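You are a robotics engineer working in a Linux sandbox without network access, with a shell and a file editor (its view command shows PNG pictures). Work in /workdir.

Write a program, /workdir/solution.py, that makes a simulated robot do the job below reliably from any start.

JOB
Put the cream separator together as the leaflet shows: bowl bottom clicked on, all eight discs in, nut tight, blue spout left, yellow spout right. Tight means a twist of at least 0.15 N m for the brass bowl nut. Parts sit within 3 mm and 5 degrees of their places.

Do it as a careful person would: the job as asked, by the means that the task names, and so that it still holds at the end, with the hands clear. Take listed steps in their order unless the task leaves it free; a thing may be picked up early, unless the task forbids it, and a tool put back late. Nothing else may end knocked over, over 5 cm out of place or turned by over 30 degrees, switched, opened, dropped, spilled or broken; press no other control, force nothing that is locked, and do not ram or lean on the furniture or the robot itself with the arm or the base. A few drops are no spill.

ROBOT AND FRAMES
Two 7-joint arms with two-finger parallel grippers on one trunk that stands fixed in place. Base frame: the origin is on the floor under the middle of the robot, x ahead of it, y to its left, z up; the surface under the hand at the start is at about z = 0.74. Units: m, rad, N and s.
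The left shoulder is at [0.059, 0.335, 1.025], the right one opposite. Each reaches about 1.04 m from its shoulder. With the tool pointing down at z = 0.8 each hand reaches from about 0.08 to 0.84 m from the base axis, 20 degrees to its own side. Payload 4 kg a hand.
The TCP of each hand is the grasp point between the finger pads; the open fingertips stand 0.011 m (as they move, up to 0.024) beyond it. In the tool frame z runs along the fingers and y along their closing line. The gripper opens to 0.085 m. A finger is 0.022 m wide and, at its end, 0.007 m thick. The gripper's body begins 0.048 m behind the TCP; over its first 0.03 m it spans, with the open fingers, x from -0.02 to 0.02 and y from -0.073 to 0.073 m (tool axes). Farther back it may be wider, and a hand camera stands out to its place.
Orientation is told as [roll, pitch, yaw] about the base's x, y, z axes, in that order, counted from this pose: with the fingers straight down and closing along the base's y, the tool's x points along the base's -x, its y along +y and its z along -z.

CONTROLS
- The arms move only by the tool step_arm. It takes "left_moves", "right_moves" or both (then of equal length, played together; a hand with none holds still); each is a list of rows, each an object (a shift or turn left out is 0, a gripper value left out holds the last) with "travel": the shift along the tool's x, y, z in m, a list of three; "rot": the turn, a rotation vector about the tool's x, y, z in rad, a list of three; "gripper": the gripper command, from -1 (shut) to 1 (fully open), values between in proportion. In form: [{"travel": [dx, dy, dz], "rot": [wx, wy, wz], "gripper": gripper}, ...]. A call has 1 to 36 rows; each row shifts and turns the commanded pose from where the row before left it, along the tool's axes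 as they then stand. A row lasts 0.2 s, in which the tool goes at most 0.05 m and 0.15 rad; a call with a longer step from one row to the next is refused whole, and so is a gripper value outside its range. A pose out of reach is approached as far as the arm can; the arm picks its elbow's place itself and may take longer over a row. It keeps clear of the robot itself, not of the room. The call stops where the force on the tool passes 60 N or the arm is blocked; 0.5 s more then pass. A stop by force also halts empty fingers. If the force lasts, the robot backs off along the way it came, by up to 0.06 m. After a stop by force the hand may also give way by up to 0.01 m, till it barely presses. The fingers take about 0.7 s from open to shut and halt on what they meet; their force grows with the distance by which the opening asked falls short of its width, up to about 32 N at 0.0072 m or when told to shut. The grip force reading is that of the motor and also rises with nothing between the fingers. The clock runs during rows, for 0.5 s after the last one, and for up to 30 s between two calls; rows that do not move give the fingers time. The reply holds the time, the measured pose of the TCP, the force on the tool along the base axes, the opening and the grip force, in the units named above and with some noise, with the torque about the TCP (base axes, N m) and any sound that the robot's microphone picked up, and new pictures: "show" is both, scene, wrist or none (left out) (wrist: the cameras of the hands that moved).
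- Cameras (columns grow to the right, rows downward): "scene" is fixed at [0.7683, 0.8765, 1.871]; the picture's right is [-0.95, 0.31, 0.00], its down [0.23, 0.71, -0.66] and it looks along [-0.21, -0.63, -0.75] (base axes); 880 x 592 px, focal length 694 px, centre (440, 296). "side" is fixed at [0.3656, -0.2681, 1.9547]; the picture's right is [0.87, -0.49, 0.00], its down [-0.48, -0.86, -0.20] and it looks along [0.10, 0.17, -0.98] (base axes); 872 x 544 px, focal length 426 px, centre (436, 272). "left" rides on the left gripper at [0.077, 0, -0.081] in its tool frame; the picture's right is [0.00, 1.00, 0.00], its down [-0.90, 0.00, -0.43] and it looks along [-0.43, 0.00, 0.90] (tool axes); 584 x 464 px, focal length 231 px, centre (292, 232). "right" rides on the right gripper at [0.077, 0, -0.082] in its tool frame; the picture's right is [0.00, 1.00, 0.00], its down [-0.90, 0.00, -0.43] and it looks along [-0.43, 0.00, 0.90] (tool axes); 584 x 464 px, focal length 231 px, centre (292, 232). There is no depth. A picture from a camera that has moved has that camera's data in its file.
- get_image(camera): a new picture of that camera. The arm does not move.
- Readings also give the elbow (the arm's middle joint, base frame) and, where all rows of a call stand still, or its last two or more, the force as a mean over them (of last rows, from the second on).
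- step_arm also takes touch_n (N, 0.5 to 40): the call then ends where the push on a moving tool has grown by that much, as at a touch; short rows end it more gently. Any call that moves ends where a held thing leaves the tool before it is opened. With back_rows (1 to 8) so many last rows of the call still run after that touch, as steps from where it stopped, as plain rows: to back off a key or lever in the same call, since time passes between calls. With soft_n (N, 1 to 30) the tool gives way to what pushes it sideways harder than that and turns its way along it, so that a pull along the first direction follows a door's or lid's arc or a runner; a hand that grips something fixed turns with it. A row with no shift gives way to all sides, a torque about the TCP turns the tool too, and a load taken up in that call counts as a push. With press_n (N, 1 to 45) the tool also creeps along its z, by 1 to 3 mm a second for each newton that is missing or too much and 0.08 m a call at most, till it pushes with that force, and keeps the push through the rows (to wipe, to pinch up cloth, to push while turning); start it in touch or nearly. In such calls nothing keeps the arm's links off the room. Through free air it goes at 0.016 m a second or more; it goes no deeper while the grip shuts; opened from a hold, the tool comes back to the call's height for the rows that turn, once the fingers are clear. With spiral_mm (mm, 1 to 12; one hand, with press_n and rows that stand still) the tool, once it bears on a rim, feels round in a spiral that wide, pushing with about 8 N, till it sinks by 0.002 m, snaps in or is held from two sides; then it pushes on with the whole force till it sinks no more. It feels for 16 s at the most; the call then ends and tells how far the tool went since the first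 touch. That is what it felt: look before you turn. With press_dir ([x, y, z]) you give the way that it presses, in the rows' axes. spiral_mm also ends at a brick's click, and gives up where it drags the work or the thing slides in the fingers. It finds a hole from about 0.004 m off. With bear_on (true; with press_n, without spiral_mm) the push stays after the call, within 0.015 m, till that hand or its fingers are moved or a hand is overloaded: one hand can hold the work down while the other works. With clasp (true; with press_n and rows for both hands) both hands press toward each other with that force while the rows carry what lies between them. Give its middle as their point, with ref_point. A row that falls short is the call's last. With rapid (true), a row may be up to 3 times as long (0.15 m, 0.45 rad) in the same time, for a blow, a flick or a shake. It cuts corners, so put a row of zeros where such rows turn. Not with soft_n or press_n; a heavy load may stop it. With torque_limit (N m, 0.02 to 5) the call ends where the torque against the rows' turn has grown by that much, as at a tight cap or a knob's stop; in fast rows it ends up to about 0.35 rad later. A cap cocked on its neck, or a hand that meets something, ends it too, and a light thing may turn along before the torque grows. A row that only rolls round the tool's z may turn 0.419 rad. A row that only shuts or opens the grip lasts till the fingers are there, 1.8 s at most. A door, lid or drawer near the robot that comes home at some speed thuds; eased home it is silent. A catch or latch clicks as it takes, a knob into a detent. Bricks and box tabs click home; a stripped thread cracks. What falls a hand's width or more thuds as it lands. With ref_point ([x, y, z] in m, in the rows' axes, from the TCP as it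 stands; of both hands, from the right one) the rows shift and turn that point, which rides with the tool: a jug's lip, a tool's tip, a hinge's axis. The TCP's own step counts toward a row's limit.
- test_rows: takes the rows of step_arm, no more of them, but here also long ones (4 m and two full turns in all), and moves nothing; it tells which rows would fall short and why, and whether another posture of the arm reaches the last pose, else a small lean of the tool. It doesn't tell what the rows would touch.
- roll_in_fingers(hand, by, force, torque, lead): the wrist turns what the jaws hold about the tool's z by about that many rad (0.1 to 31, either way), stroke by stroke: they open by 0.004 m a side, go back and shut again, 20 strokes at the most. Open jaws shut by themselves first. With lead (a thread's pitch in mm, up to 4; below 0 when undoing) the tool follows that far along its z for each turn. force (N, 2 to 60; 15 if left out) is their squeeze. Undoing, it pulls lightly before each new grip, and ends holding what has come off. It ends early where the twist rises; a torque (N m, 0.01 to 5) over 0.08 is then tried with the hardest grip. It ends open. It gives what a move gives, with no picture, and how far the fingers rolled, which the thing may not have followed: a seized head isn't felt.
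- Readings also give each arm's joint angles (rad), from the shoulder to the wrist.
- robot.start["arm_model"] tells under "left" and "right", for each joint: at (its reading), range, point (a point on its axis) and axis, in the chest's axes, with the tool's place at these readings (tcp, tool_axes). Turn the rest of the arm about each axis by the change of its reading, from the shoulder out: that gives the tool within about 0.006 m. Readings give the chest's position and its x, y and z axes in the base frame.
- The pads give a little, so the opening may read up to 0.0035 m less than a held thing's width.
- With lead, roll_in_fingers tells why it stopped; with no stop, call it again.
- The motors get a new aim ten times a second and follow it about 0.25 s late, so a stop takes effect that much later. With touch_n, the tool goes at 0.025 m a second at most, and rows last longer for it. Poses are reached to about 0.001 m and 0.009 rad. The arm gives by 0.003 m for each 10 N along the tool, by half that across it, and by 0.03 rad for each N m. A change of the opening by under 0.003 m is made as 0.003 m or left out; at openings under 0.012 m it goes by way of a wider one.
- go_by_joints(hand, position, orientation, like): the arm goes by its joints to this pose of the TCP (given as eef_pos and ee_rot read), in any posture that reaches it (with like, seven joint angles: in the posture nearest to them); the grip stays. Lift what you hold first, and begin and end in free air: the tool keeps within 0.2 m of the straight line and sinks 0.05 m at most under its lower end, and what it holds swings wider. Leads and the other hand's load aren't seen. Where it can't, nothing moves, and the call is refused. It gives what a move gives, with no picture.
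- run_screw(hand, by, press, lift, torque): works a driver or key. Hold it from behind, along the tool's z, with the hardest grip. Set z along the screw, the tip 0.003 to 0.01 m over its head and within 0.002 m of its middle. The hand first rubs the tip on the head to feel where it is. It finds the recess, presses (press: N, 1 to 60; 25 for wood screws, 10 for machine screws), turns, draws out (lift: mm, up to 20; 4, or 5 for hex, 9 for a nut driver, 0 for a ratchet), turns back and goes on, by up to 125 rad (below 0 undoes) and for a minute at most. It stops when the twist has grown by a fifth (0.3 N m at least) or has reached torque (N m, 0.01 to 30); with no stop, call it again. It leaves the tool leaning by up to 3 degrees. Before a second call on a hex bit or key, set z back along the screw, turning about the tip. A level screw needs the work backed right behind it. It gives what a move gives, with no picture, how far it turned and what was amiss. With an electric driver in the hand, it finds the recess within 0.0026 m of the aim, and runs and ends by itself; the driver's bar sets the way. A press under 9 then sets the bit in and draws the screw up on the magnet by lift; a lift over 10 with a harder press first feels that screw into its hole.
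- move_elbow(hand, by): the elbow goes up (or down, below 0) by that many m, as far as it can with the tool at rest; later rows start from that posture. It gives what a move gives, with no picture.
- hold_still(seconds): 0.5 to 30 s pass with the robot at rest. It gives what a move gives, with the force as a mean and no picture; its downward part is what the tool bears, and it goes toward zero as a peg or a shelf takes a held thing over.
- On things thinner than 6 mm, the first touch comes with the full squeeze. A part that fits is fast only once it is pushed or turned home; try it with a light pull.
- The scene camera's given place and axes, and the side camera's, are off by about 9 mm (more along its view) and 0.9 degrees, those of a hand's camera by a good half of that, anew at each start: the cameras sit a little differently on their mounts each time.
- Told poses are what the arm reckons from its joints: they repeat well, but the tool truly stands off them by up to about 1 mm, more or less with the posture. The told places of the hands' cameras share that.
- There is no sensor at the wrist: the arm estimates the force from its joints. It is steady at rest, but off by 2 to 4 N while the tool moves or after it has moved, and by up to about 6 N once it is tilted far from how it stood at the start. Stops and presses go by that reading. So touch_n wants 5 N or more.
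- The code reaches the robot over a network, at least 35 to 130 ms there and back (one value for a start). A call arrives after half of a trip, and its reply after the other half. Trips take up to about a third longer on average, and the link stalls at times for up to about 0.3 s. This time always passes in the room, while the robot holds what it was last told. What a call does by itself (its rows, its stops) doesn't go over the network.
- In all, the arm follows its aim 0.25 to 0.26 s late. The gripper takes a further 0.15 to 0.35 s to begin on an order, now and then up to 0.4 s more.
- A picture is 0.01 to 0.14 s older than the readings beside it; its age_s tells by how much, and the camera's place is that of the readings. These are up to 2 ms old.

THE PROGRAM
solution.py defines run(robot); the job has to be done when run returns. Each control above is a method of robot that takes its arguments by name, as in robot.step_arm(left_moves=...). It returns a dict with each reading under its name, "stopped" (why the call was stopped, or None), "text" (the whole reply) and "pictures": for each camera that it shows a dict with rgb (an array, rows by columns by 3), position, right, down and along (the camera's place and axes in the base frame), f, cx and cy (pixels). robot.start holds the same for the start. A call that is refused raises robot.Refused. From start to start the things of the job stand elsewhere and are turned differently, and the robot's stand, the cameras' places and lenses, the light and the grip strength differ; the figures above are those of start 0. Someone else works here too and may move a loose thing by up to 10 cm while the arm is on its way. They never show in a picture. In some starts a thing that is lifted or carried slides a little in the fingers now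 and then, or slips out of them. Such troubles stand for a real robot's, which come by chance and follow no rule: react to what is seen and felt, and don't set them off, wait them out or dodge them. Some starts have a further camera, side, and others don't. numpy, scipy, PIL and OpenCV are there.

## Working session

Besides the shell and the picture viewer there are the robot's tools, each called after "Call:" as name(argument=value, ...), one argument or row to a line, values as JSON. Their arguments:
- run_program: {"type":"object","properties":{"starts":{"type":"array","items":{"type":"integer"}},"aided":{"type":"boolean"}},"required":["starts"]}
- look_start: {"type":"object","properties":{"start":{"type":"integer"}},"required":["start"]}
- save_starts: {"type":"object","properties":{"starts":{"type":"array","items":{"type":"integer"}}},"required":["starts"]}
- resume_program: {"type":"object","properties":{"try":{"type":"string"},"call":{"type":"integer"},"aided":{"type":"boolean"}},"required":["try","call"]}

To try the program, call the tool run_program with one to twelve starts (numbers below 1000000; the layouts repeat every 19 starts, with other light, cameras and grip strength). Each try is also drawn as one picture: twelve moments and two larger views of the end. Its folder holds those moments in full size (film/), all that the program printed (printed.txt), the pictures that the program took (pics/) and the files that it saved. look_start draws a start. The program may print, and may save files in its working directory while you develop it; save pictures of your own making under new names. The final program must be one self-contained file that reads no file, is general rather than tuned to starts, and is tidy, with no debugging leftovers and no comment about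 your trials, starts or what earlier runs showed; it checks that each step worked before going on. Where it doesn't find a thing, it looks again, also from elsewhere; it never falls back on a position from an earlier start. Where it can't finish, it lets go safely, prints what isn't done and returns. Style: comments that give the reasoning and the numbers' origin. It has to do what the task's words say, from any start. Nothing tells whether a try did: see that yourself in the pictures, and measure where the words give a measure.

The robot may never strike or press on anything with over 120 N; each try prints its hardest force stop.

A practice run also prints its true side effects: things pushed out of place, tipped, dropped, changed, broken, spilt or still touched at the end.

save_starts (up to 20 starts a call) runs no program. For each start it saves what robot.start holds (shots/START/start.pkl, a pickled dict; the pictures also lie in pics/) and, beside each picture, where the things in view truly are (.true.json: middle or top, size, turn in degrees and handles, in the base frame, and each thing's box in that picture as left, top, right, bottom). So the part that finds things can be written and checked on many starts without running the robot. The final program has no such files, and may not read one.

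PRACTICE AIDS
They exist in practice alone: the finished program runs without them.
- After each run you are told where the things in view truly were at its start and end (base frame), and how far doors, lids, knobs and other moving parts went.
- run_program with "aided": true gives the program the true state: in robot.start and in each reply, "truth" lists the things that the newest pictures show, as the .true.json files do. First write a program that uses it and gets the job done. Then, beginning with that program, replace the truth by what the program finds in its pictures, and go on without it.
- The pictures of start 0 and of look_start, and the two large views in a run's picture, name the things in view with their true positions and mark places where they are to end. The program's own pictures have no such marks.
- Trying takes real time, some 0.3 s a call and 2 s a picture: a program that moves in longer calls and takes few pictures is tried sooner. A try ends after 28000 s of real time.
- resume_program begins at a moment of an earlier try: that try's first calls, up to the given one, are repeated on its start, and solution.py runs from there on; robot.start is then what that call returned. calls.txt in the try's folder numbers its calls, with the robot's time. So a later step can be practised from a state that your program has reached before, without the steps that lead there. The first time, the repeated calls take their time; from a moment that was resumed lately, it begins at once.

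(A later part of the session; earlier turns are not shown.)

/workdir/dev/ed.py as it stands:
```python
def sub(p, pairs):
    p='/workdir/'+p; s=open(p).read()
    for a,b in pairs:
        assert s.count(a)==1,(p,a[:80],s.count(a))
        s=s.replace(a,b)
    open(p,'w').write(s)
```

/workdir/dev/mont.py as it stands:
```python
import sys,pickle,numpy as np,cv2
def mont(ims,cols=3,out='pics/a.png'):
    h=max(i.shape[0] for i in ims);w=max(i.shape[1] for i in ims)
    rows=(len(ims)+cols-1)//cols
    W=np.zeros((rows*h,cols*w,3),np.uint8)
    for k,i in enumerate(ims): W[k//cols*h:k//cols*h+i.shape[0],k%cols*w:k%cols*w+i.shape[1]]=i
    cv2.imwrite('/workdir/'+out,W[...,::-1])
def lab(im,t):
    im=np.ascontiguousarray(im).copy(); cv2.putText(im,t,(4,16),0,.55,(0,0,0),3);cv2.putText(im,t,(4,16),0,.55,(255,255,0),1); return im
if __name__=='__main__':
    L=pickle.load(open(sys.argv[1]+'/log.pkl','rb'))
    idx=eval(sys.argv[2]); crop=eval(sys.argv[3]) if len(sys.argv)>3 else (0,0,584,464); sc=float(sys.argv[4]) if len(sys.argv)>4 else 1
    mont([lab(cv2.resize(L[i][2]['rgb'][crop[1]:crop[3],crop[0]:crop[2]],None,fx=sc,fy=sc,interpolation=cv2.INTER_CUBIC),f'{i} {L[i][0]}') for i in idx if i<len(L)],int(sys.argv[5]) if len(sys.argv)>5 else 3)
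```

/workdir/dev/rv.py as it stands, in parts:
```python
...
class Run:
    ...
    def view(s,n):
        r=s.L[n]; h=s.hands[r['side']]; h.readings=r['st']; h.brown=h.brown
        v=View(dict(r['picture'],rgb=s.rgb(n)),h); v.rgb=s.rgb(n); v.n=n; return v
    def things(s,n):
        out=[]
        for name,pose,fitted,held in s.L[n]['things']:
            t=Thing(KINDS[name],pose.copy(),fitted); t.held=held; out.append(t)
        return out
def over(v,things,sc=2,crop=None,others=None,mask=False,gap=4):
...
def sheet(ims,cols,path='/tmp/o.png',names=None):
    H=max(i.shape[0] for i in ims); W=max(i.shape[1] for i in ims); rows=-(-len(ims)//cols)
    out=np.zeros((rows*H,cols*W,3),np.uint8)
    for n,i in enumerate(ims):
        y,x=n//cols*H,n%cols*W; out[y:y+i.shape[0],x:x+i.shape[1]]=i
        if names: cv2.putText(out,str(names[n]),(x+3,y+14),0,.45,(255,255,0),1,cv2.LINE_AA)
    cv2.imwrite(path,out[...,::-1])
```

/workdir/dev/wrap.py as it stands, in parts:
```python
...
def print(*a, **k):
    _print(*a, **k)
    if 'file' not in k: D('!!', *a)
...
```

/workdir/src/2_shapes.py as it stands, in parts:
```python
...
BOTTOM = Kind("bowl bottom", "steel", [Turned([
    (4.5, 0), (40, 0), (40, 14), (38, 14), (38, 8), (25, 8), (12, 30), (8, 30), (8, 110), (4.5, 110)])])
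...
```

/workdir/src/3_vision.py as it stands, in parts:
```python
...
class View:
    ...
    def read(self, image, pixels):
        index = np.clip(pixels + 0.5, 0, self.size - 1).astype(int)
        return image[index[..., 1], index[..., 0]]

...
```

Call:
run_program(
  starts=[39,40,41,42,43,44,45,46],
  aided=true,
)

```text
start 39: the program ran to its end; ended at 881 s after 504 calls; force stops 1, the hardest at 60 N; side effects: none; picture: runs/022_start39/film.png
truly, at the start (base frame, m): red rubber ring middle [0.52, 0.374, 0.742], turned 166.0 degrees; separator disc middle [0.39, -0.07, 0.753], turned -86.0 degrees; separator disc middle [0.417, 0.018, 0.753], turned -77.0 degrees; separator disc middle [0.391, 0.144, 0.753], turned -2.0 degrees; separator disc middle [0.398, 0.256, 0.753], turned -158.0 degrees; separator disc middle [0.51, -0.015, 0.753], turned -92.0 degrees; separator disc middle [0.514, 0.096, 0.753], turned -93.0 degrees; separator disc middle [0.505, 0.181, 0.753], turned -90.0 degrees; separator disc middle [0.503, 0.263, 0.753], turned -90.0 degrees; white top disc middle [0.633, 0.123, 0.758], turned -89.0 degrees; separator bowl hood middle [0.704, 0.245, 0.784], turned 95.0 degrees; blue skim spout middle [0.439, -0.368, 0.786], turned -86.0 degrees; yellow cream spout middle [0.454, -0.577, 0.756], turned -48.0 degrees; white float chamber middle [0.731, -0.245, 0.76], turned -73.0 degrees; red float middle [0.578, -0.32, 0.75], turned -68.0 degrees; steel milk tank middle [0.703, -0.47, 0.773], turned -145.0 degrees
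truly, at the end (base frame, m): red rubber ring middle [0.588, -0.13, 0.817], turned 139.0 degrees; separator disc middle [0.588, -0.13, 0.836], turned -89.0 degrees; separator disc middle [0.588, -0.13, 0.842], turned -77.0 degrees; separator disc middle [0.588, -0.13, 0.859], turned -2.0 degrees; separator disc middle [0.588, -0.13, 0.871], turned -158.0 degrees; separator disc middle [0.588, -0.13, 0.83], turned -98.0 degrees; separator disc middle [0.588, -0.131, 0.848], turned -97.0 degrees; separator disc middle [0.588, -0.13, 0.853], turned -90.0 degrees; separator disc middle [0.588, -0.131, 0.865], turned -135.0 degrees; white top disc middle [0.588, -0.13, 0.882], turned -89.0 degrees; separator bowl hood middle [0.588, -0.13, 0.864], turned 45.0 degrees; blue skim spout middle [0.439, -0.368, 0.786], turned -86.0 degrees; yellow cream spout middle [0.454, -0.577, 0.756], turned -48.0 degrees; white float chamber middle [0.731, -0.245, 0.76], turned -73.0 degrees; red float middle [0.578, -0.32, 0.75], turned -68.0 degrees; steel milk tank middle [0.703, -0.47, 0.773], turned -145.0 degrees
rubber ring: the rubber ring isn't seen in the fingers
rubber ring: stopped in row 18 (right hand): the held thing left the tool; the commanded pose is now the measured one
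rubber ring: no way found to bring the rubber ring to its place
rubber ring: stopped in row 2 (left hand): the held thing left the tool; the commanded pose is now the measured one
hood: stopped in row 4 (left hand): the held thing left the tool; the commanded pose is now the measured one
nut: the right hand can't get a view of the nut
nut: the right hand can't get a view of the nut
nut: the right hand can't get a view of the nut
nut: the right hand can't get a view of the nut
nut: the right hand can't get a view of the nut
nut: the right hand can't get a view of the nut
nut: the right hand can't get a view of the nut
nut: the right hand can't get a view of the nut
nut: the right hand can't get a view of the nut
nut: the right hand can't get a view of the nut
nut: the right hand can't get a view of the nut
nut: the right hand can't get a view of the nut
nut: the right hand can't get a view of the nut
nut: the right hand can't get a view of the nut
Gave up: the nut wouldn't go in. Not done: nut, blue spout, yellow spout, float chamber, float, tank, plug

start 40: the program ran to its end; ended at 65 s after 32 calls; force stops 0; side effects: none; picture: runs/022_start40/film.png
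truly, at the start (base frame, m): red rubber ring middle [0.779, 0.324, 0.742], turned 161.0 degrees; separator disc middle [0.456, 0.047, 0.753], turned -137.0 degrees; separator disc middle [0.463, 0.138, 0.753], turned -90.0 degrees; separator disc middle [0.472, 0.216, 0.753], turned -96.0 degrees; separator disc middle [0.448, 0.357, 0.753], turned -112.0 degrees; separator disc middle [0.585, 0.057, 0.753], turned -91.0 degrees; separator disc middle [0.553, 0.152, 0.753], turned -91.0 degrees; separator disc middle [0.555, 0.231, 0.753], turned -90.0 degrees; separator disc middle [0.547, 0.341, 0.753], turned -97.0 degrees; white top disc middle [0.739, 0.11, 0.758], turned 173.0 degrees; separator bowl hood middle [0.64, 0.201, 0.784], turned -89.0 degrees; blue skim spout middle [0.482, -0.262, 0.786], turned -82.0 degrees; yellow cream spout middle [0.524, -0.555, 0.756], turned -137.0 degrees; white float chamber middle [0.854, -0.166, 0.76], turned 19.0 degrees; red float middle [0.684, -0.194, 0.75], turned 99.0 degrees; steel milk tank middle [0.759, -0.427, 0.773], turned 155.0 degrees
truly, at the end (base frame, m): red rubber ring middle [0.779, 0.324, 0.742], turned 161.0 degrees; separator disc middle [0.456, 0.047, 0.753], turned -137.0 degrees; separator disc middle [0.463, 0.138, 0.753], turned -90.0 degrees; separator disc middle [0.472, 0.216, 0.753], turned -96.0 degrees; separator disc middle [0.448, 0.357, 0.753], turned -112.0 degrees; separator disc middle [0.585, 0.057, 0.753], turned -91.0 degrees; separator disc middle [0.553, 0.152, 0.753], turned -91.0 degrees; separator disc middle [0.555, 0.231, 0.753], turned -90.0 degrees; separator disc middle [0.547, 0.341, 0.753], turned -97.0 degrees; white top disc middle [0.739, 0.11, 0.758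], turned 173.0 degrees; separator bowl hood middle [0.64, 0.201, 0.784], turned -89.0 degrees; blue skim spout middle [0.482, -0.262, 0.786], turned -82.0 degrees; yellow cream spout middle [0.524, -0.555, 0.756], turned -137.0 degrees; white float chamber middle [0.854, -0.166, 0.76], turned 19.0 degrees; red float middle [0.684, -0.194, 0.75], turned 99.0 degrees; steel milk tank middle [0.759, -0.427, 0.773], turned 155.0 degrees
bowl bottom: no way found to bring the bowl bottom to its place
bowl bottom: no way found to bring the bowl bottom to its place
bowl bottom: no way found to bring the bowl bottom to its place
bowl bottom: no way found to bring the bowl bottom to its place
bowl bottom: no way found to bring the bowl bottom to its place
bowl bottom: no way found to bring the bowl bottom to its place
bowl bottom: no way found to bring the bowl bottom to its place
bowl bottom: no way found to bring the bowl bottom to its place
bowl bottom: no way found to bring the bowl bottom to its place
bowl bottom: no way found to bring the bowl bottom to its place
bowl bottom: no way found to bring the bowl bottom to its place
bowl bottom: no way found to bring the bowl bottom to its place
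bowl bottom: no way found to bring the bowl bottom to its place
bowl bottom: no way found to bring the bowl bottom to its place
Gave up: the bowl bottom wouldn't go in. Not done: bowl bottom, rubber ring, disc, disc, disc, disc, disc, disc, disc, disc, top disc, hood, nut, blue spout, yellow spout, float chamber, float, tank, plug

start 41: the program ran to its end; ended at 1024 s after 598 calls; force stops 0; side effects: none; picture: runs/022_start41/film.png
truly, at the start (base frame, m): red rubber ring middle [0.681, 0.457, 0.748], turned -86.0 degrees; separator disc middle [0.454, 0.115, 0.753], turned -58.0 degrees; separator disc middle [0.454, 0.216, 0.753], turned 122.0 degrees; separator disc middle [0.446, 0.348, 0.753], turned -88.0 degrees; separator disc middle [0.441, 0.444, 0.753], turned -133.0 degrees; separator disc middle [0.566, 0.141, 0.753], turned -130.0 degrees; separator disc middle [0.562, 0.24, 0.753], turned -80.0 degrees; separator disc middle [0.565, 0.34, 0.753], turned -79.0 degrees; separator disc middle [0.553, 0.473, 0.753], turned -51.0 degrees; white top disc middle [0.773, 0.256, 0.758], turned -5.0 degrees; separator bowl hood middle [0.672, 0.273, 0.784], turned -66.0 degrees; blue skim spout middle [0.488, -0.188, 0.786], turned -80.0 degrees; yellow cream spout middle [0.567, -0.351, 0.756], turned 22.0 degrees; white float chamber middle [0.729, -0.17, 0.76], turned -171.0 degrees; red float middle [0.78, -0.006, 0.75], turned -122.0 degrees; steel milk tank middle [0.876, -0.356, 0.773], turned 166.0 degrees
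truly, at the end (base frame, m): red rubber ring middle [0.638, 0.02, 0.817], turned -97.0 degrees; separator disc middle [0.638, 0.019, 0.836], turned -85.0 degrees; separator disc middle [0.638, 0.02, 0.848], turned 76.0 degrees; separator disc middle [0.637, 0.02, 0.859], turned -103.0 degrees; separator disc middle [0.638, 0.019, 0.871], turned -163.0 degrees; separator disc middle [0.638, 0.02, 0.83], turned -173.0 degrees; separator disc middle [0.638, 0.02, 0.842], turned -125.0 degrees; separator disc middle [0.638, 0.02, 0.853], turned -111.0 degrees; separator disc middle [0.638, 0.019, 0.865], turned -82.0 degrees; white top disc middle [0.638, 0.02, 0.882], turned -21.0 degrees; separator bowl hood middle [0.638, 0.019, 0.864], turned -96.0 degrees; blue skim spout middle [0.64, 0.046, 0.846], turned -91.0 degrees; yellow cream spout middle [0.64, -0.007, 0.902], turned -89.0 degrees; white float chamber middle [0.64, 0.02, 0.932], turned -172.0 degrees; red float middle [0.64, 0.02, 0.935], turned -137.0 degrees; steel milk tank middle [0.639, 0.02, 0.979], turned -149.0 degrees
disc: the fingers shut to 0 mm, which isn't the disc
disc: not where it was: disc
the nut doesn't sit well
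The separator is put together.

start 42: the program ran to its end; ended at 385 s after 213 calls; force stops 0; side effects: none; picture: runs/022_start42/film.png
truly, at the start (base frame, m): red rubber ring middle [0.628, 0.366, 0.742], turned -131.0 degrees; separator disc middle [0.364, 0.092, 0.753], turned 4.0 degrees; separator disc middle [0.369, 0.202, 0.753], turned -92.0 degrees; separator disc middle [0.344, 0.291, 0.753], turned -93.0 degrees; separator disc middle [0.342, 0.398, 0.753], turned -89.0 degrees; separator disc middle [0.467, 0.081, 0.753], turned -138.0 degrees; separator disc middle [0.463, 0.189, 0.753], turned -95.0 degrees; separator disc middle [0.463, 0.294, 0.753], turned -95.0 degrees; separator disc middle [0.486, 0.431, 0.753], turned -88.0 degrees; white top disc middle [0.671, 0.202, 0.758], turned 163.0 degrees; separator bowl hood middle [0.561, 0.203, 0.784], turned 97.0 degrees; blue skim spout middle [0.415, -0.191, 0.786], turned -2.0 degrees; yellow cream spout middle [0.434, -0.477, 0.756], turned -158.0 degrees; white float chamber middle [0.729, -0.186, 0.76], turned -85.0 degrees; red float middle [0.592, -0.182, 0.75], turned -80.0 degrees; steel milk tank middle [0.623, -0.409, 0.773], turned 90.0 degrees
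truly, at the end (base frame, m): red rubber ring middle [0.628, 0.366, 0.742], turned -131.0 degrees; separator disc middle [0.358, 0.091, 0.753], turned 6.0 degrees; separator disc middle [0.369, 0.202, 0.753], turned -92.0 degrees; separator disc middle [0.344, 0.291, 0.753], turned -93.0 degrees; separator disc middle [0.342, 0.398, 0.753], turned -89.0 degrees; separator disc middle [0.399, 0.141, 0.753], turned -116.0 degrees; separator disc middle [0.461, 0.188, 0.753], turned -95.0 degrees; separator disc middle [0.463, 0.294, 0.753], turned -95.0 degrees; separator disc middle [0.486, 0.431, 0.753], turned -88.0 degrees; white top disc middle [0.671, 0.202, 0.758], turned 163.0 degrees; separator bowl hood middle [0.561, 0.203, 0.784], turned 97.0 degrees; blue skim spout middle [0.415, -0.191, 0.786], turned -2.0 degrees; yellow cream spout middle [0.434, -0.477, 0.756], turned -158.0 degrees; white float chamber middle [0.729, -0.186, 0.76], turned -85.0 degrees; red float middle [0.592, -0.182, 0.75], turned -80.0 degrees; steel milk tank middle [0.623, -0.409, 0.773], turned 90.0 degrees
the bowl bottom doesn't sit well
bowl bottom: the bowl bottom didn't click
bowl bottom: the left hand can't get a view of the bowl bottom
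the bowl bottom doesn't sit well
bowl bottom: the bowl bottom didn't click
bowl bottom: the left hand can't get a view of the bowl bottom
the bowl bottom doesn't sit well
bowl bottom: the bowl bottom didn't click
bowl bottom: the left hand can't get a view of the bowl bottom
the bowl bottom doesn't sit well
bowl bottom: the bowl bottom didn't click
bowl bottom: the left hand can't get a view of the bowl bottom
the bowl bottom doesn't sit well
bowl bottom: the bowl bottom didn't click
bowl bottom: the left hand can't get a view of the bowl bottom
the bowl bottom doesn't sit well
bowl bottom: the bowl bottom didn't click
bowl bottom: the left hand can't get a view of the bowl bottom
the bowl bottom doesn't sit well
bowl bottom: the bowl bottom didn't click
bowl bottom: the left hand can't get a view of the bowl bottom
Gave up: the bowl bottom wouldn't go in. Not done: bowl bottom, rubber ring, disc, disc, disc, disc, disc, disc, disc, disc, top disc, hood, nut, blue spout, yellow spout, float chamber, float, tank, plug

start 43: the program ran to its end; ended at 1104 s after 674 calls; force stops 0; side effects: none; picture: runs/022_start43/film.png
truly, at the start (base frame, m): red rubber ring middle [0.695, 0.303, 0.742], turned 74.0 degrees; separator disc middle [0.374, 0.039, 0.753], turned -92.0 degrees; separator disc middle [0.388, 0.128, 0.753], turned -85.0 degrees; separator disc middle [0.401, 0.242, 0.753], turned -92.0 degrees; separator disc middle [0.447, 0.421, 0.753], turned -126.0 degrees; separator disc middle [0.519, 0.054, 0.753], turned -14.0 degrees; separator disc middle [0.487, 0.149, 0.753], turned -89.0 degrees; separator disc middle [0.505, 0.231, 0.753], turned -90.0 degrees; separator disc middle [0.49, 0.319, 0.753], turned -59.0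 degrees; white top disc middle [0.71, 0.122, 0.758], turned -41.0 degrees; separator bowl hood middle [0.593, 0.185, 0.784], turned -90.0 degrees; blue skim spout middle [0.427, -0.235, 0.786], turned -96.0 degrees; yellow cream spout middle [0.504, -0.533, 0.756], turned 95.0 degrees; white float chamber middle [0.811, -0.192, 0.76], turned -139.0 degrees; red float middle [0.631, -0.231, 0.75], turned -137.0 degrees; steel milk tank middle [0.694, -0.466, 0.773], turned 38.0 degrees
truly, at the end (base frame, m): red rubber ring middle [0.588, -0.08, 0.817], turned 65.0 degrees; separator disc middle [0.588, -0.08, 0.837], turned -89.0 degrees; separator disc middle [0.588, -0.08, 0.849], turned -86.0 degrees; separator disc middle [0.588, -0.081, 0.86], turned -93.0 degrees; separator disc middle [0.589, -0.081, 0.873], turned -156.0 degrees; separator disc middle [0.588, -0.08, 0.831], turned -9.0 degrees; separator disc middle [0.588, -0.08, 0.843], turned -88.0 degrees; separator disc middle [0.588, -0.081, 0.854], turned -120.0 degrees; separator disc middle [0.588, -0.08, 0.866], turned -96.0 degrees; white top disc middle [0.589, -0.081, 0.884], turned -99.0 degrees; separator bowl hood middle [0.588, -0.08, 0.864], turned -120.0 degrees; blue skim spout middle [0.587, -0.053, 0.846], turned -91.0 degrees; yellow cream spout middle [0.587, -0.108, 0.902], turned -89.0 degrees; white float chamber middle [0.588, -0.081, 0.932], turned -138.0 degrees; red float middle [0.587, -0.08, 0.935], turned -32.0 degrees; steel milk tank middle [0.587, -0.08, 0.979], turned 57.0 degrees
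the disc doesn't sit well
the disc doesn't sit well
the disc doesn't sit well
the disc doesn't sit well
the disc doesn't sit well
the disc doesn't sit well
top disc: the left hand can't get a view of the top disc
the top disc doesn't sit well
blue spout: the fingers met something on the way to the blue spout
blue spout: not where it was: blue spout
the tank doesn't sit well
The separator is put together.

start 44: the program ran to its end; ended at 1136 s after 687 calls; force stops 0; side effects: none; picture: runs/022_start44/film.png
truly, at the start (base frame, m): red rubber ring middle [0.507, 0.478, 0.742], turned -77.0 degrees; separator disc middle [0.259, 0.1, 0.753], turned 23.0 degrees; separator disc middle [0.302, 0.19, 0.753], turned -87.0 degrees; separator disc middle [0.307, 0.293, 0.753], turned -96.0 degrees; separator disc middle [0.314, 0.424, 0.753], turned 82.0 degrees; separator disc middle [0.361, 0.046, 0.753], turned -90.0 degrees; separator disc middle [0.389, 0.178, 0.753], turned -113.0 degrees; separator disc middle [0.39, 0.289, 0.753], turned -90.0 degrees; separator disc middle [0.405, 0.374, 0.753], turned -90.0 degrees; white top disc middle [0.578, 0.236, 0.758], turned -86.0 degrees; separator bowl hood middle [0.493, 0.235, 0.784], turned -90.0 degrees; blue skim spout middle [0.364, -0.244, 0.786], turned 70.0 degrees; yellow cream spout middle [0.388, -0.501, 0.756], turned 76.0 degrees; white float chamber middle [0.613, -0.207, 0.76], turned 116.0 degrees; red float middle [0.674, -0.051, 0.75], turned 120.0 degrees; steel milk tank middle [0.587, -0.447, 0.773], turned 57.0 degrees
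truly, at the end (base frame, m): red rubber ring middle [0.488, -0.03, 0.818], turned -103.0 degrees; separator disc middle [0.488, -0.03, 0.842], turned 22.0 degrees; separator disc middle [0.489, -0.03, 0.848], turned -87.0 degrees; separator disc middle [0.489, -0.03, 0.859], turned -97.0 degrees; separator disc middle [0.488, -0.031, 0.871], turned 176.0 degrees; separator disc middle [0.488, -0.03, 0.83], turned -84.0 degrees; separator disc middle [0.488, -0.03, 0.836], turned -173.0 degrees; separator disc middle [0.487, -0.03, 0.853], turned -150.0 degrees; separator disc middle [0.488, -0.031, 0.865], turned -150.0 degrees; white top disc middle [0.488, -0.03, 0.882], turned -146.0 degrees; separator bowl hood middle [0.488, -0.03, 0.864], turned -150.0 degrees; blue skim spout middle [0.489, -0.002, 0.846], turned -89.0 degrees; yellow cream spout middle [0.49, -0.058, 0.902], turned -85.0 degrees; white float chamber middle [0.487, -0.031, 0.932], turned 133.0 degrees; red float middle [0.486, -0.031, 0.935], turned 138.0 degrees; steel milk tank middle [0.488, -0.032, 0.982], turned 61.0 degrees
rubber ring: stopped in row 4 (left hand): the held thing left the tool; the commanded pose is now the measured one
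disc: the fingers shut to 0 mm, which isn't the disc
disc: not where it was: disc
disc: stopped in row 4 (right hand): the held thing left the tool; the commanded pose is now the measured one
the nut doesn't sit well
the yellow spout doesn't sit well
float chamber: stopped in row 4 (right hand): the held thing left the tool; the commanded pose is now the measured one
the plug doesn't sit well
The separator is put together.

start 45: the program ran to its end; ended at 1229 s after 738 calls; force stops 0; side effects: none; picture: runs/022_start45/film.png
truly, at the start (base frame, m): red rubber ring middle [0.617, 0.406, 0.742], turned -137.0 degrees; separator disc middle [0.363, 0.085, 0.753], turned 93.0 degrees; separator disc middle [0.367, 0.181, 0.753], turned -97.0 degrees; separator disc middle [0.362, 0.293, 0.753], turned -98.0 degrees; separator disc middle [0.354, 0.391, 0.753], turned 19.0 degrees; separator disc middle [0.45, 0.086, 0.753], turned -89.0 degrees; separator disc middle [0.46, 0.191, 0.753], turned -87.0 degrees; separator disc middle [0.455, 0.291, 0.753], turned -92.0 degrees; separator disc middle [0.446, 0.426, 0.753], turned -80.0 degrees; white top disc middle [0.677, 0.249, 0.758], turned 86.0 degrees; separator bowl hood middle [0.555, 0.241, 0.784], turned -95.0 degrees; blue skim spout middle [0.394, -0.2, 0.786], turned 107.0 degrees; yellow cream spout middle [0.425, -0.444, 0.756], turned 22.0 degrees; white float chamber middle [0.768, -0.032, 0.76], turned 126.0 degrees; red float middle [0.545, -0.152, 0.75], turned -67.0 degrees; steel milk tank middle [0.66, -0.312, 0.773], turned 10.0 degrees
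truly, at the end (base frame, m): red rubber ring middle [0.538, -0.031, 0.818], turned -180.0 degrees; separator disc middle [0.538, -0.03, 0.836], turned 99.0 degrees; separator disc middle [0.538, -0.03, 0.848], turned -161.0 degrees; separator disc middle [0.538, -0.03, 0.859], turned -164.0 degrees; separator disc middle [0.538, -0.03, 0.865], turned -41.0 degrees; separator disc middle [0.538, -0.03, 0.83], turned -79.0 degrees; separator disc middle [0.538, -0.03, 0.842], turned -147.0 degrees; separator disc middle [0.538, -0.03, 0.853], turned -155.0 degrees; separator disc middle [0.538, -0.03, 0.871], turned -143.0 degrees; white top disc middle [0.538, -0.03, 0.882], turned 26.0 degrees; separator bowl hood middle [0.537, -0.029, 0.864], turned -161.0 degrees; blue skim spout middle [0.538, -0.002, 0.846], turned -88.0 degrees; yellow cream spout middle [0.541, -0.057, 0.902], turned -90.0 degrees; white float chamber middle [0.54, -0.03, 0.932], turned 127.0 degrees; red float middle [0.545, -0.152, 0.75], turned -67.0 degrees; steel milk tank middle [0.66, -0.312, 0.773], turned 10.0 degrees
rubber ring: the fingers shut to 0 mm, which isn't the rubber ring
rubber ring: not where it was: rubber ring
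disc: the left hand can't get a view of the disc
disc: the left hand can't get a view of the disc
the disc doesn't sit well
disc: the left hand can't get a view of the disc
the disc doesn't sit well
disc: the left hand can't get a view of the disc
hood: the left hand can't get a view of the hood
the hood doesn't sit well
float: no way found to bring the float to its place
float: no way found to bring the float to its place
float: no way found to bring the float to its place
float: no way found to bring the float to its place
float: no way found to bring the float to its place
float: no way found to bring the float to its place
float: no way found to bring the float to its place
float: no way found to bring the float to its place
float: no way found to bring the float to its place
float: no way found to bring the float to its place
float: no way found to bring the float to its place
float: no way found to bring the float to its place
float: no way found to bring the float to its place
float: no way found to bring the float to its place
Gave up: the float wouldn't go in. Not done: float, tank, plug

start 46: the program ran to its end; ended at 1218 s after 782 calls; force stops 1, the hardest at 60 N; side effects: none; picture: runs/022_start46/film.png
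truly, at the start (base frame, m): red rubber ring middle [0.546, 0.29, 0.745], turned 3.0 degrees; separator disc middle [0.364, 0.038, 0.753], turned -114.0 degrees; separator disc middle [0.367, 0.144, 0.753], turned -88.0 degrees; separator disc middle [0.373, 0.23, 0.753], turned -90.0 degrees; separator disc middle [0.372, 0.316, 0.753], turned -96.0 degrees; separator disc middle [0.463, 0.039, 0.753], turned -84.0 degrees; separator disc middle [0.456, 0.144, 0.753], turned -89.0 degrees; separator disc middle [0.456, 0.272, 0.753], turned -95.0 degrees; separator disc middle [0.523, 0.464, 0.753], turned 33.0 degrees; white top disc middle [0.604, 0.174, 0.758], turned -79.0 degrees; separator bowl hood middle [0.655, 0.334, 0.784], turned -149.0 degrees; blue skim spout middle [0.394, -0.282, 0.786], turned -79.0 degrees; yellow cream spout middle [0.405, -0.498, 0.756], turned -125.0 degrees; white float chamber middle [0.654, -0.18, 0.76], turned 92.0 degrees; red float middle [0.539, -0.313, 0.75], turned -168.0 degrees; steel milk tank middle [0.642, -0.461, 0.773], turned -117.0 degrees
truly, at the end (base frame, m): red rubber ring middle [0.539, -0.081, 0.817], turned 27.0 degrees; separator disc middle [0.538, -0.08, 0.836], turned -114.0 degrees; separator disc middle [0.538, -0.081, 0.848], turned -88.0 degrees; separator disc middle [0.538, -0.08, 0.853], turned -90.0 degrees; separator disc middle [0.538, -0.08, 0.865], turned -113.0 degrees; separator disc middle [0.538, -0.081, 0.83], turned -88.0 degrees; separator disc middle [0.538, -0.08, 0.842], turned -89.0 degrees; separator disc middle [0.538, -0.081, 0.859], turned -111.0 degrees; separator disc middle [0.538, -0.081, 0.871], turned 32.0 degrees; white top disc middle [0.539, -0.08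, 0.882], turned -78.0 degrees; separator bowl hood middle [0.538, -0.081, 0.864], turned 151.0 degrees; blue skim spout middle [0.537, -0.054, 0.846], turned -90.0 degrees; yellow cream spout middle [0.538, -0.107, 0.903], turned -90.0 degrees; white float chamber middle [0.537, -0.083, 0.934], turned 102.0 degrees; red float middle [0.537, -0.083, 0.937], turned -160.0 degrees; steel milk tank middle [0.538, -0.086, 0.984], turned -113.0 degrees
nut: the right hand can't get a view of the nut
nut: the right hand can't get a view of the nut
the yellow spout doesn't sit well
float: the right hand can't get a view of the float
the float doesn't sit well
the plug doesn't sit well
The separator is put together.
```

```bash
cd /workdir
cut -c1-175 runs/022_start39/dev.txt | awk '/RUBBER/{f=1} /DISC/{if(f)exit} f'; cut -c1-175 runs/022_start39/dev.txt | awk '/HOOD/{f=1} f' | head -24
```

```text
[139|253] RUBBER RING right c0.5 (0.538,0.343,0.766 f45 l44) (0.597,-0.165,0.846 f29 l45) seat
[147|275]   inspect v19 err [ 0.1 -0.2  0.5] tilt 0.0/0
[162|307]   fingers 0.01 v20 err [-49.7  47.9   1.7] tilt 0.1/0 op 4.0 chg [-0. -0. -0.] 0.0
[162|307] !! rubber ring: the rubber ring isn't seen in the fingers
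[165|315]   held right c0.5 (0.538,0.342,0.801 f45 l45) (0.597,-0.165,0.846 f30 l45) seat
[169|326]      ['stopped in row 18 (right hand): the held thing left the tool; the commanded pose is now the measured one']
[169|326] !! rubber ring: stopped in row 18 (right hand): the held thing left the tool; the commanded pose is now the measured one
[184|357]   CANNOT right (0.589,-0.254,0.965 f-65 l15) (0.589,-0.254,0.965 f-65 l15) right hand would fall short: row 8, 9, 10 (row 8: joint 6, 7 at its end (1 is at the shoul
[184|358]   CANNOT right (0.589,-0.254,0.965 f-65 l15) (0.589,-0.254,0.965 f-65 l15) right hand would fall short: row 8, 9, 10 (row 8: joint 6, 7 at its end (1 is at the shoul
[184|359]   CANNOT right (0.614,-0.307,0.967 f-65 l0) (0.614,-0.307,0.967 f-65 l0) right hand would fall short: row 8, 9, 10 (row 8: joint 6, 7 at its end (1 is at the shoulde
[184|360]   CANNOT right (0.566,-0.203,0.948 f-65 l29) (0.566,-0.203,0.948 f-65 l29) right hand would fall short: row 10, 11, 12 (row 10: joint 6, 7 at its end (1 is at the sh
[188|368]   FOUND [('rubber ring', array([ 803.3, -181.9,  742.5]), 0, False)]
[193|377] RUBBER RING left c0.6 (0.812,-0.147,0.766 f-30 l45) (0.606,-0.099,0.846 f-45 l45) seat
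[199|389]   inspect v24 err [0.3 0.2 0.5] tilt 0.0/0
[211|412]   fingers 0.76 v25 err [ 0.3 -0.9 -1.4] tilt 4.5/3 op 4.0 chg [-3.   0.2 -2.9] 4.7
[211|414] !! rubber ring: no way found to bring the rubber ring to its place
[216|428]      ['stopped in row 2 (left hand): the held thing left the tool; the commanded pose is now the measured one']
[216|428] !! rubber ring: stopped in row 2 (left hand): the held thing left the tool; the commanded pose is now the measured one
[227|455]   CANNOT right (0.718,-0.135,0.948 f-28 l29) (0.718,-0.135,0.948 f-28 l29) right hand would fall short: row 14, 15 (row 14: joint 7 at its end (1 is at the shoulder)
[230|460]   FOUND [('rubber ring', array([ 802.3, -172.8,  742.5]), 0, False)]
[234|467] RUBBER RING left c0.6 (0.811,-0.138,0.766 f-30 l45) (0.606,-0.099,0.846 f-45 l45) seat
[240|483]   inspect v29 err [0.4 0.6 0.5] tilt 0.0/0
[252|506]   fingers 0.76 v30 err [0.3 0.6 0.1] tilt 1.1/0 op 4.0 chg [-0.1 -0.7  1.3] 1.7
[252|507]   held left c0.5 (0.811,-0.138,0.801 f-29 l44) (0.597,-0.095,0.846 f-30 l44) seat
[256|520]   fingers 0.70 v31 err [-0.   0.7  0. ] tilt 0.4/1 op 4.0 chg [ 0.2 -0.1 -0.4] 0.7
[256|520]   host 0.70 moved [0. 0.] at [ 587.8 -130.1]
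[265|542]   lower  [ 0.7 -0.1 87.5] [1.7 0.1 0.3]
[265|543]   fingers 0.72 v32 err [-0.4  0.9  0.3] tilt 1.0/1 op 4.0 chg [ 0.1 -0.2 -0.2] 1.2
[265|543]   host 0.63 moved [-0.2  0.7] at [ 587.7 -129.4]
[269|553]   lower  [ 1.1 -0.8 79.9] [2.2 1.1 6.3]
[275|564]   check1 0.85 v33 off [ 0.2 -0.2  1.5] tilt 0.5  seat err [-0.3  0.6  0.5] tilt 0.0/0
[278|571]   check2 0.87 v34 off [ 0.1 -0.4  1.3] tilt 0.3  seat err [-0.3  0.6  0.5] tilt 0.0/0
[601|1115] HOOD left c0.7 (0.699,0.245,0.843 f0 l12) (0.585,-0.127,0.923 f-45 l12) seat
[604|1118]   inspect v71 err [-0.2  0.8 -0. ] tilt 0.0/0
[615|1127]   fingers 0.65 v72 err [-0.8  1.1 -1.4] tilt 0.7/1 op 33.2 chg [-1.  -0.7  0.7] 0.3
[615|1128]   held left c0.7 (0.699,0.246,0.878 f0 l11) (0.584,-0.128,0.924 f-44 l12) seat
[617|1129]      ['stopped in row 4 (left hand): the held thing left the tool; the commanded pose is now the measured one']
[617|1129] !! hood: stopped in row 4 (left hand): the held thing left the tool; the commanded pose is now the measured one
[630|1139]   FOUND [('hood', array([685.7, 206.2, 784. ]), 0, False)]
[630|1139] HOOD left c0.7 (0.681,0.206,0.843 f0 l12) (0.585,-0.127,0.923 f-45 l12) seat
[634|1143]   inspect v75 err [-0.7  0.3 -0. ] tilt 0.0/0
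[645|1156]   fingers 0.68 v76 err [-1.1  0.5 -1.1] tilt 0.8/1 op 33.5 chg [-0.2 -1.   1.4] 0.5
[645|1157]   held left c0.7 (0.681,0.206,0.878 f0 l12) (0.584,-0.128,0.925 f-45 l11) seat
[649|1161]   fingers 0.65 v77 err [ 0.   0.8 -1. ] tilt 0.6/1 op 33.5 chg [-0.1  0.   0.2] 0.2
[649|1161]   host 0.62 moved [0.5 2.4] at [ 588.4 -127.8]
[658|1184]   lower  [ 0.  -0.6 78. ] [ 1.7 -3.6  1.7]
[662|1191]   check1 0.70 v78 off [-0.4 -0.9 -2.7] tilt 0.1  seat err [0.4 2.2 0.5] tilt 0.0/0
[667|1193] NUT right c0.0 (0.594,0.010,0.765 f15 l0) (0.588,-0.128,0.941 f0 l0) seat
[671|1197]   inspect v79 no truth
[683|1206]   fingers 0.66 v80 no truth op 27.6 chg [-2.7  0.3  3.2] 4.3
[683|1206]   held right c0.0 (0.594,0.010,0.800 f14 l0) (0.589,-0.127,0.945 f14 l4) seat
[687|1211]   fingers 0.51 v81 no truth op 27.6 chg [-0.2  0.1  0.3] 0.4
[687|1211]   host 0.38 moved [-0.6 -2.3] at [ 587.9 -130. ]
[691|1219]   lower  [ -0.8  -0.2 173.4] [-2.7 -3.7 -0.7]
[751|1410]      ['fingers rolled: 12.566']
[812|1599]      ['fingers rolled: 12.566']
```

```bash
cd /workdir && cut -c1-260 runs/022_start39/dev.txt | awk '/NUT/{f=1} f' | sed -n '10,16p'; for s in 42 43 45 46; do echo == $s; grep -B3 -m2 "can't get a view" runs/022_start$s/dev.txt | cut -c1-250; done; echo; cut -c1-200 runs/022_start42/dev.txt | head -24
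```

```text
[879|1811]      ['fingers rolled: 10.472', 'stopped: the twist at the wrist rose to the torque asked for']
[880|1812] !! nut: the right hand can't get a view of the nut
[880|1813] !! nut: the right hand can't get a view of the nut
[880|1813] !! nut: the right hand can't get a view of the nut
[880|1813] !! nut: the right hand can't get a view of the nut
[880|1813] !! nut: the right hand can't get a view of the nut
[880|1813] !! nut: the right hand can't get a view of the nut
== 42
[183|361]   check3 0.21 v19 off [ 0.1 -0.1  2.7] tilt 0.3  seat no truth
[183|361] !! the bowl bottom doesn't sit well
[201|400] !! bowl bottom: the bowl bottom didn't click
[202|403] !! bowl bottom: the left hand can't get a view of the bowl bottom
--
[213|427]   check3 0.22 v22 off [0.2 0.1 4.4] tilt 0.3  seat no truth
[213|427] !! the bowl bottom doesn't sit well
[233|469] !! bowl bottom: the bowl bottom didn't click
[234|472] !! bowl bottom: the left hand can't get a view of the bowl bottom
== 43
[581|1114]   CANNOT left (0.599,-0.016,0.953 f-100 l29) (0.599,-0.016,0.953 f-100 l29) left hand would fall short: row 14, 15, 16, 17, 18, 19 (row 14: joint 7 at its end (1 is at the shoulder); short by 0.003 m and 0.105 rad; another posture of the a
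[581|1115]   CANNOT left (0.584,-0.081,0.978 f-160 l15) (0.584,-0.081,0.978 f-160 l15) left hand would fall short: row 11, 12, 13, 14, 15, 16, 17, 18, 19, 20, 21, 22 (row 11: joint 7 at its end (1 is at the shoulder); short by 0.001 m and 0.105 rad; 
[581|1115]   CANNOT left (0.585,-0.083,0.978 f-130 l14) (0.585,-0.083,0.978 f-130 l14) left hand would fall short: row 11, 12, 13, 14, 15, 16, 17, 18, 19 (row 11: joint 7 at its end (1 is at the shoulder); short by 0.002 m and 0.122 rad; another post
[581|1115] !! top disc: the left hand can't get a view of the top disc
== 45
[297|589]   CANNOT left (0.517,-0.034,0.965 f10 l0) (0.541,-0.010,0.920 f-99 l0) left hand would fall short: row 13, 14, 15, 16 (row 13: joint 6, 7 at its end (1 is at the shoulder); short by 0.002 m and 0.105 rad; another posture of the arm reaches 
[297|590]   CANNOT left (0.517,-0.034,0.965 f10 l0) (0.540,-0.028,0.977 f-129 l0) left hand would fall short: row 13, 14, 15, 16, 17, 18, 19, 20 (row 13: joint 7 at its end (1 is at the shoulder); short by 0.001 m and 0.105 rad; another posture of th
[297|592]   CANNOT left (0.517,-0.034,0.965 f10 l0) (0.545,0.013,0.912 f-99 l15) left hand would fall short: row 15, 16, 17, 18 (row 15: joint 6, 7 at its end (1 is at the shoulder); short by 0.004 m and 0.122 rad; another posture of the arm reaches 
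[297|592] !! disc: the left hand can't get a view of the disc
--
[350|708]   CANNOT left (0.517,-0.034,0.946 f9 l0) (0.542,-0.010,0.926 f-100 l0) left hand would fall short: row 12, 13, 14, 15 (row 12: joint 6, 7 at its end (1 is at the shoulder); short by 0.003 m and 0.105 rad; another posture of the arm reaches 
[350|709]   CANNOT left (0.517,-0.034,0.946 f9 l0) (0.540,-0.028,0.983 f-130 l0) left hand would fall short: row 12, 13, 14, 15, 16, 17, 18, 19 (row 12: joint 6, 7 at its end (1 is at the shoulder); short by 0.003 m and 0.105 rad; another posture of 
[350|710]   CANNOT left (0.517,-0.034,0.946 f9 l0) (0.546,0.013,0.918 f-100 l15) left hand would fall short: row 14, 15, 16, 17 (row 14: joint 6, 7 at its end (1 is at the shoulder); short by 0.005 m and 0.122 rad; another posture of the arm reaches 
[350|710] !! disc: the left hand can't get a view of the disc
== 46
[884|1767]   CANNOT right (0.536,-0.073,0.989 f-84 l14) (0.536,-0.073,0.989 f-84 l14) right hand would fall short: row 27, 28, 29, 30, 31, 32, 33, 34, 35 (row 27: joint 6, 7 at its end (1 is at the shoulder); short by 0.001 m and 0.122 rad; another p
[884|1767]   CANNOT right (0.534,-0.054,0.984 f-84 l0) (0.534,-0.054,0.984 f-84 l0) right hand would fall short: row 24, 25, 26, 27, 28, 29, 30, 31, 32, 33 (row 24: joint 6, 7 at its end (1 is at the shoulder); short by 0.001 m and 0.052 rad; another
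[884|1768]   CANNOT right (0.532,-0.037,0.975 f-84 l14) (0.532,-0.037,0.975 f-84 l14) right hand would fall short: row 25, 26, 27, 28, 29, 30, 31, 32, 33, 34, 35 (row 25: joint 6, 7 at its end (1 is at the shoulder); short by 0.002 m and 0.087 rad; a
[884|1768] !! nut: the right hand can't get a view of the nut
--
[886|1772]   CANNOT right (0.536,-0.073,0.989 f-84 l15) (0.536,-0.073,0.989 f-84 l15) right hand would fall short: row 27, 28, 29, 30, 31, 32, 33, 34, 35 (row 27: joint 6, 7 at its end (1 is at the shoulder); short by 0.001 m and 0.122 rad; another p
[886|1773]   CANNOT right (0.534,-0.054,0.984 f-84 l0) (0.534,-0.054,0.984 f-84 l0) right hand would fall short: row 24, 25, 26, 27, 28, 29, 30, 31, 32, 33 (row 24: joint 6, 7 at its end (1 is at the shoulder); short by 0.001 m and 0.052 rad; another
[886|1773]   CANNOT right (0.532,-0.037,0.975 f-84 l15) (0.532,-0.037,0.975 f-84 l15) right hand would fall short: row 25, 26, 27, 28, 29, 30, 31, 32, 33, 34, 35 (row 25: joint 6, 7 at its end (1 is at the shoulder); short by 0.002 m and 0.087 rad; a
[886|1773] !! nut: the right hand can't get a view of the nut

[66|110] survey [(array([-3.2, -2.6, -3.4]), array([-2.4,  1.4,  0.9])), (array([-4.2,  0.1, -5.3]), array([-0.2, -8.1, -3.5]))] missing [] propped ['leaflet'] base [538.6 -30.3 740. ] n 23
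[66|135] BOWL BOTTOM left c0.0 (0.642,0.086,0.813 f0 l0) (0.539,-0.030,0.881 f-59 l0) seat
[88|141]   inspect v14 no truth
[103|162]   fingers 0.41 v15 no truth op 15.6 chg [ 3.7  2.  10.6] 7.9
[103|162]   held left c0.0 (0.642,0.088,0.849 f0 l0) (0.540,-0.030,0.892 f-74 l7) seat
[107|172]   fingers 0.39 v16 no truth op 15.6 chg [ 1.4 -1.1  9.8] 5.6
[107|172]   host 0.55 moved [0.6 0.2] at [539.2 -30.1]
[112|185]   lower TOUCH [ 0.1 -1.2 90.3] [-0.6  0.9 -2.1]
[114|188]   lower TOUCH [-0.2 -1.2 90.6] [-0.6  0.3 -1.7]
[131|236]   SPIRAL [ 0.3 -7.4 89.7] None
[132|241]   lower TOUCH [ 0.3 -7.6 89.7] [ 0.5 -0.5 -2.7]
[149|287]   SPIRAL [  4.8 -11.4  86.7] None
[151|291]   lower TOUCH [  4.1 -13.2  85.7] [-1.   0.7 -2.1]
[167|331]   SPIRAL [-1.2 -7.6 75.7] stopped in row 2 (left hand): it sank and bears again, or is held from
[170|337]   lower TOUCH [-1.5 -7.9 71.1] [-0.6  1.2 -1.4]
[175|348]   check1 0.36 v17 off [ 0.7 -3.5  9. ] tilt 1.7  seat no truth
[178|354]   check2 0.23 v18 off [ 0.8 -0.3  4.7] tilt 0.3  seat no truth
[183|361]   check3 0.21 v19 off [ 0.1 -0.1  2.7] tilt 0.3  seat no truth
[183|361] !! the bowl bottom doesn't sit well
[201|400] !! bowl bottom: the bowl bottom didn't click
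[202|403] !! bowl bottom: the left hand can't get a view of the bowl bottom
[205|410]   check1 0.31 v20 off [ 1.9 -2.5  7.9] tilt 1.2  seat no truth
[208|415]   check2 0.25 v21 off [0.7 0.2 5.7] tilt 0.6  seat no truth
[213|427]   check3 0.22 v22 off [0.2 0.1 4.4] tilt 0.3  seat no truth
```

```bash
cd /workdir && cat > /tmp/a.py <<'E'
exec(open('/workdir/dev/rv.py').read())
R=Run('022_start42')
ims=[];ns=[14,15,16,17,18,19]
for n in ns:
    T=R.things(n); b=[t for t in T if t.kind is BOTTOM][0]
    ims.append(over(R.view(n),[b],1,others=T))
sheet(ims,3,names=ns)
for s in (43,45,46,39):
    R=Run(f'022_start{s}')
    print(s,[ (n,r['side'][0],np.round(r['st'][r['side']+'_joint angles'],1).tolist()) for n,r in enumerate(R.L) if n>=14 and n%12==0])
E
python3 /tmp/a.py
```

```text
43 [(24, 'l', [0.6, 1.1, -0.9, 0.8, -2.2, -1.6, 1.3]), (36, 'r', [0.8, 1.0, -0.2, 1.0, 0.2, 1.2, -0.2]), (48, 'l', [-0.5, 1.0, -1.2, 1.9, -1.9, -1.0, 1.8]), (60, 'l', [-0.8, 1.1, -1.4, 2.0, -1.8, -1.1, 1.9]), (72, 'l', [0.1, 1.3, -1.9, 1.1, -1.7, -1.7, 2.9]), (84, 'r', [0.4, 0.6, -0.1, 1.2, 0.1, 1.4, -0.0]), (96, 'r', [-0.3, 0.8, 0.3, 1.4, -0.3, 0.9, -0.9]), (108, 'r', [0.2, 0.8, -0.7, 0.8, 0.5, 1.6, 2.1])]
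45 [(24, 'l', [0.3, 0.6, 0.5, 1.3, -0.0, 1.2, -1.3]), (36, 'l', [0.1, 1.0, -1.2, 1.2, -2.2, -1.5, 3.0]), (48, 'l', [-0.3, 0.8, -1.1, 1.9, -2.3, -1.0, 2.0]), (60, 'l', [0.3, 1.0, -1.1, 1.1, -2.3, -1.5, 1.8]), (72, 'l', [-1.0, 0.8, -1.3, 2.3, -2.1, -0.9, 2.2]), (84, 'l', [-0.5, 0.8, -1.2, 1.8, -2.1, -1.0, 2.1]), (96, 'r', [1.3, 1.4, 1.9, 1.9, 1.9, -1.8, -3.1]), (108, 'r', [1.4, 1.1, 1.8, 1.6, 2.1, -1.8, -2.6])]
46 [(24, 'r', [0.4, 0.8, 0.2, 1.2, 2.8, -1.3, -1.0]), (36, 'r', [1.4, 1.2, 1.4, 1.2, 2.0, -1.5, -2.6]), (48, 'r', [1.4, 1.3, 1.5, 1.0, 1.8, -1.5, -2.5]), (60, 'l', [3.1, -0.8, 2.2, 1.9, 0.8, 0.9, -1.0]), (72, 'r', [1.5, 1.2, 1.6, 1.3, 1.9, -1.7, -2.7]), (84, 'r', [1.4, 0.8, 1.6, 1.5, 2.4, -1.6, -2.8]), (96, 'r', [1.0, 0.8, 1.4, 1.1, 2.3, -1.8, -1.8]), (108, 'r', [1.0, 0.8, 1.5, 1.0, 2.2, -1.9, -3.1])]
39 [(24, 'l', [0.7, 1.2, 0.2, 0.7, 0.0, 0.8, -0.4]), (36, 'r', [1.2, 1.1, 1.3, 1.5, 2.1, -1.4, -2.7]), (48, 'r', [1.2, 1.2, 1.3, 1.1, 2.0, -1.5, -3.1]), (60, 'l', [0.5, 0.6, 0.4, 2.0, -0.4, 0.5, 0.2]), (72, 'l', [0.4, 0.8, 0.5, 1.2, -0.4, 1.0, 0.1])]
```

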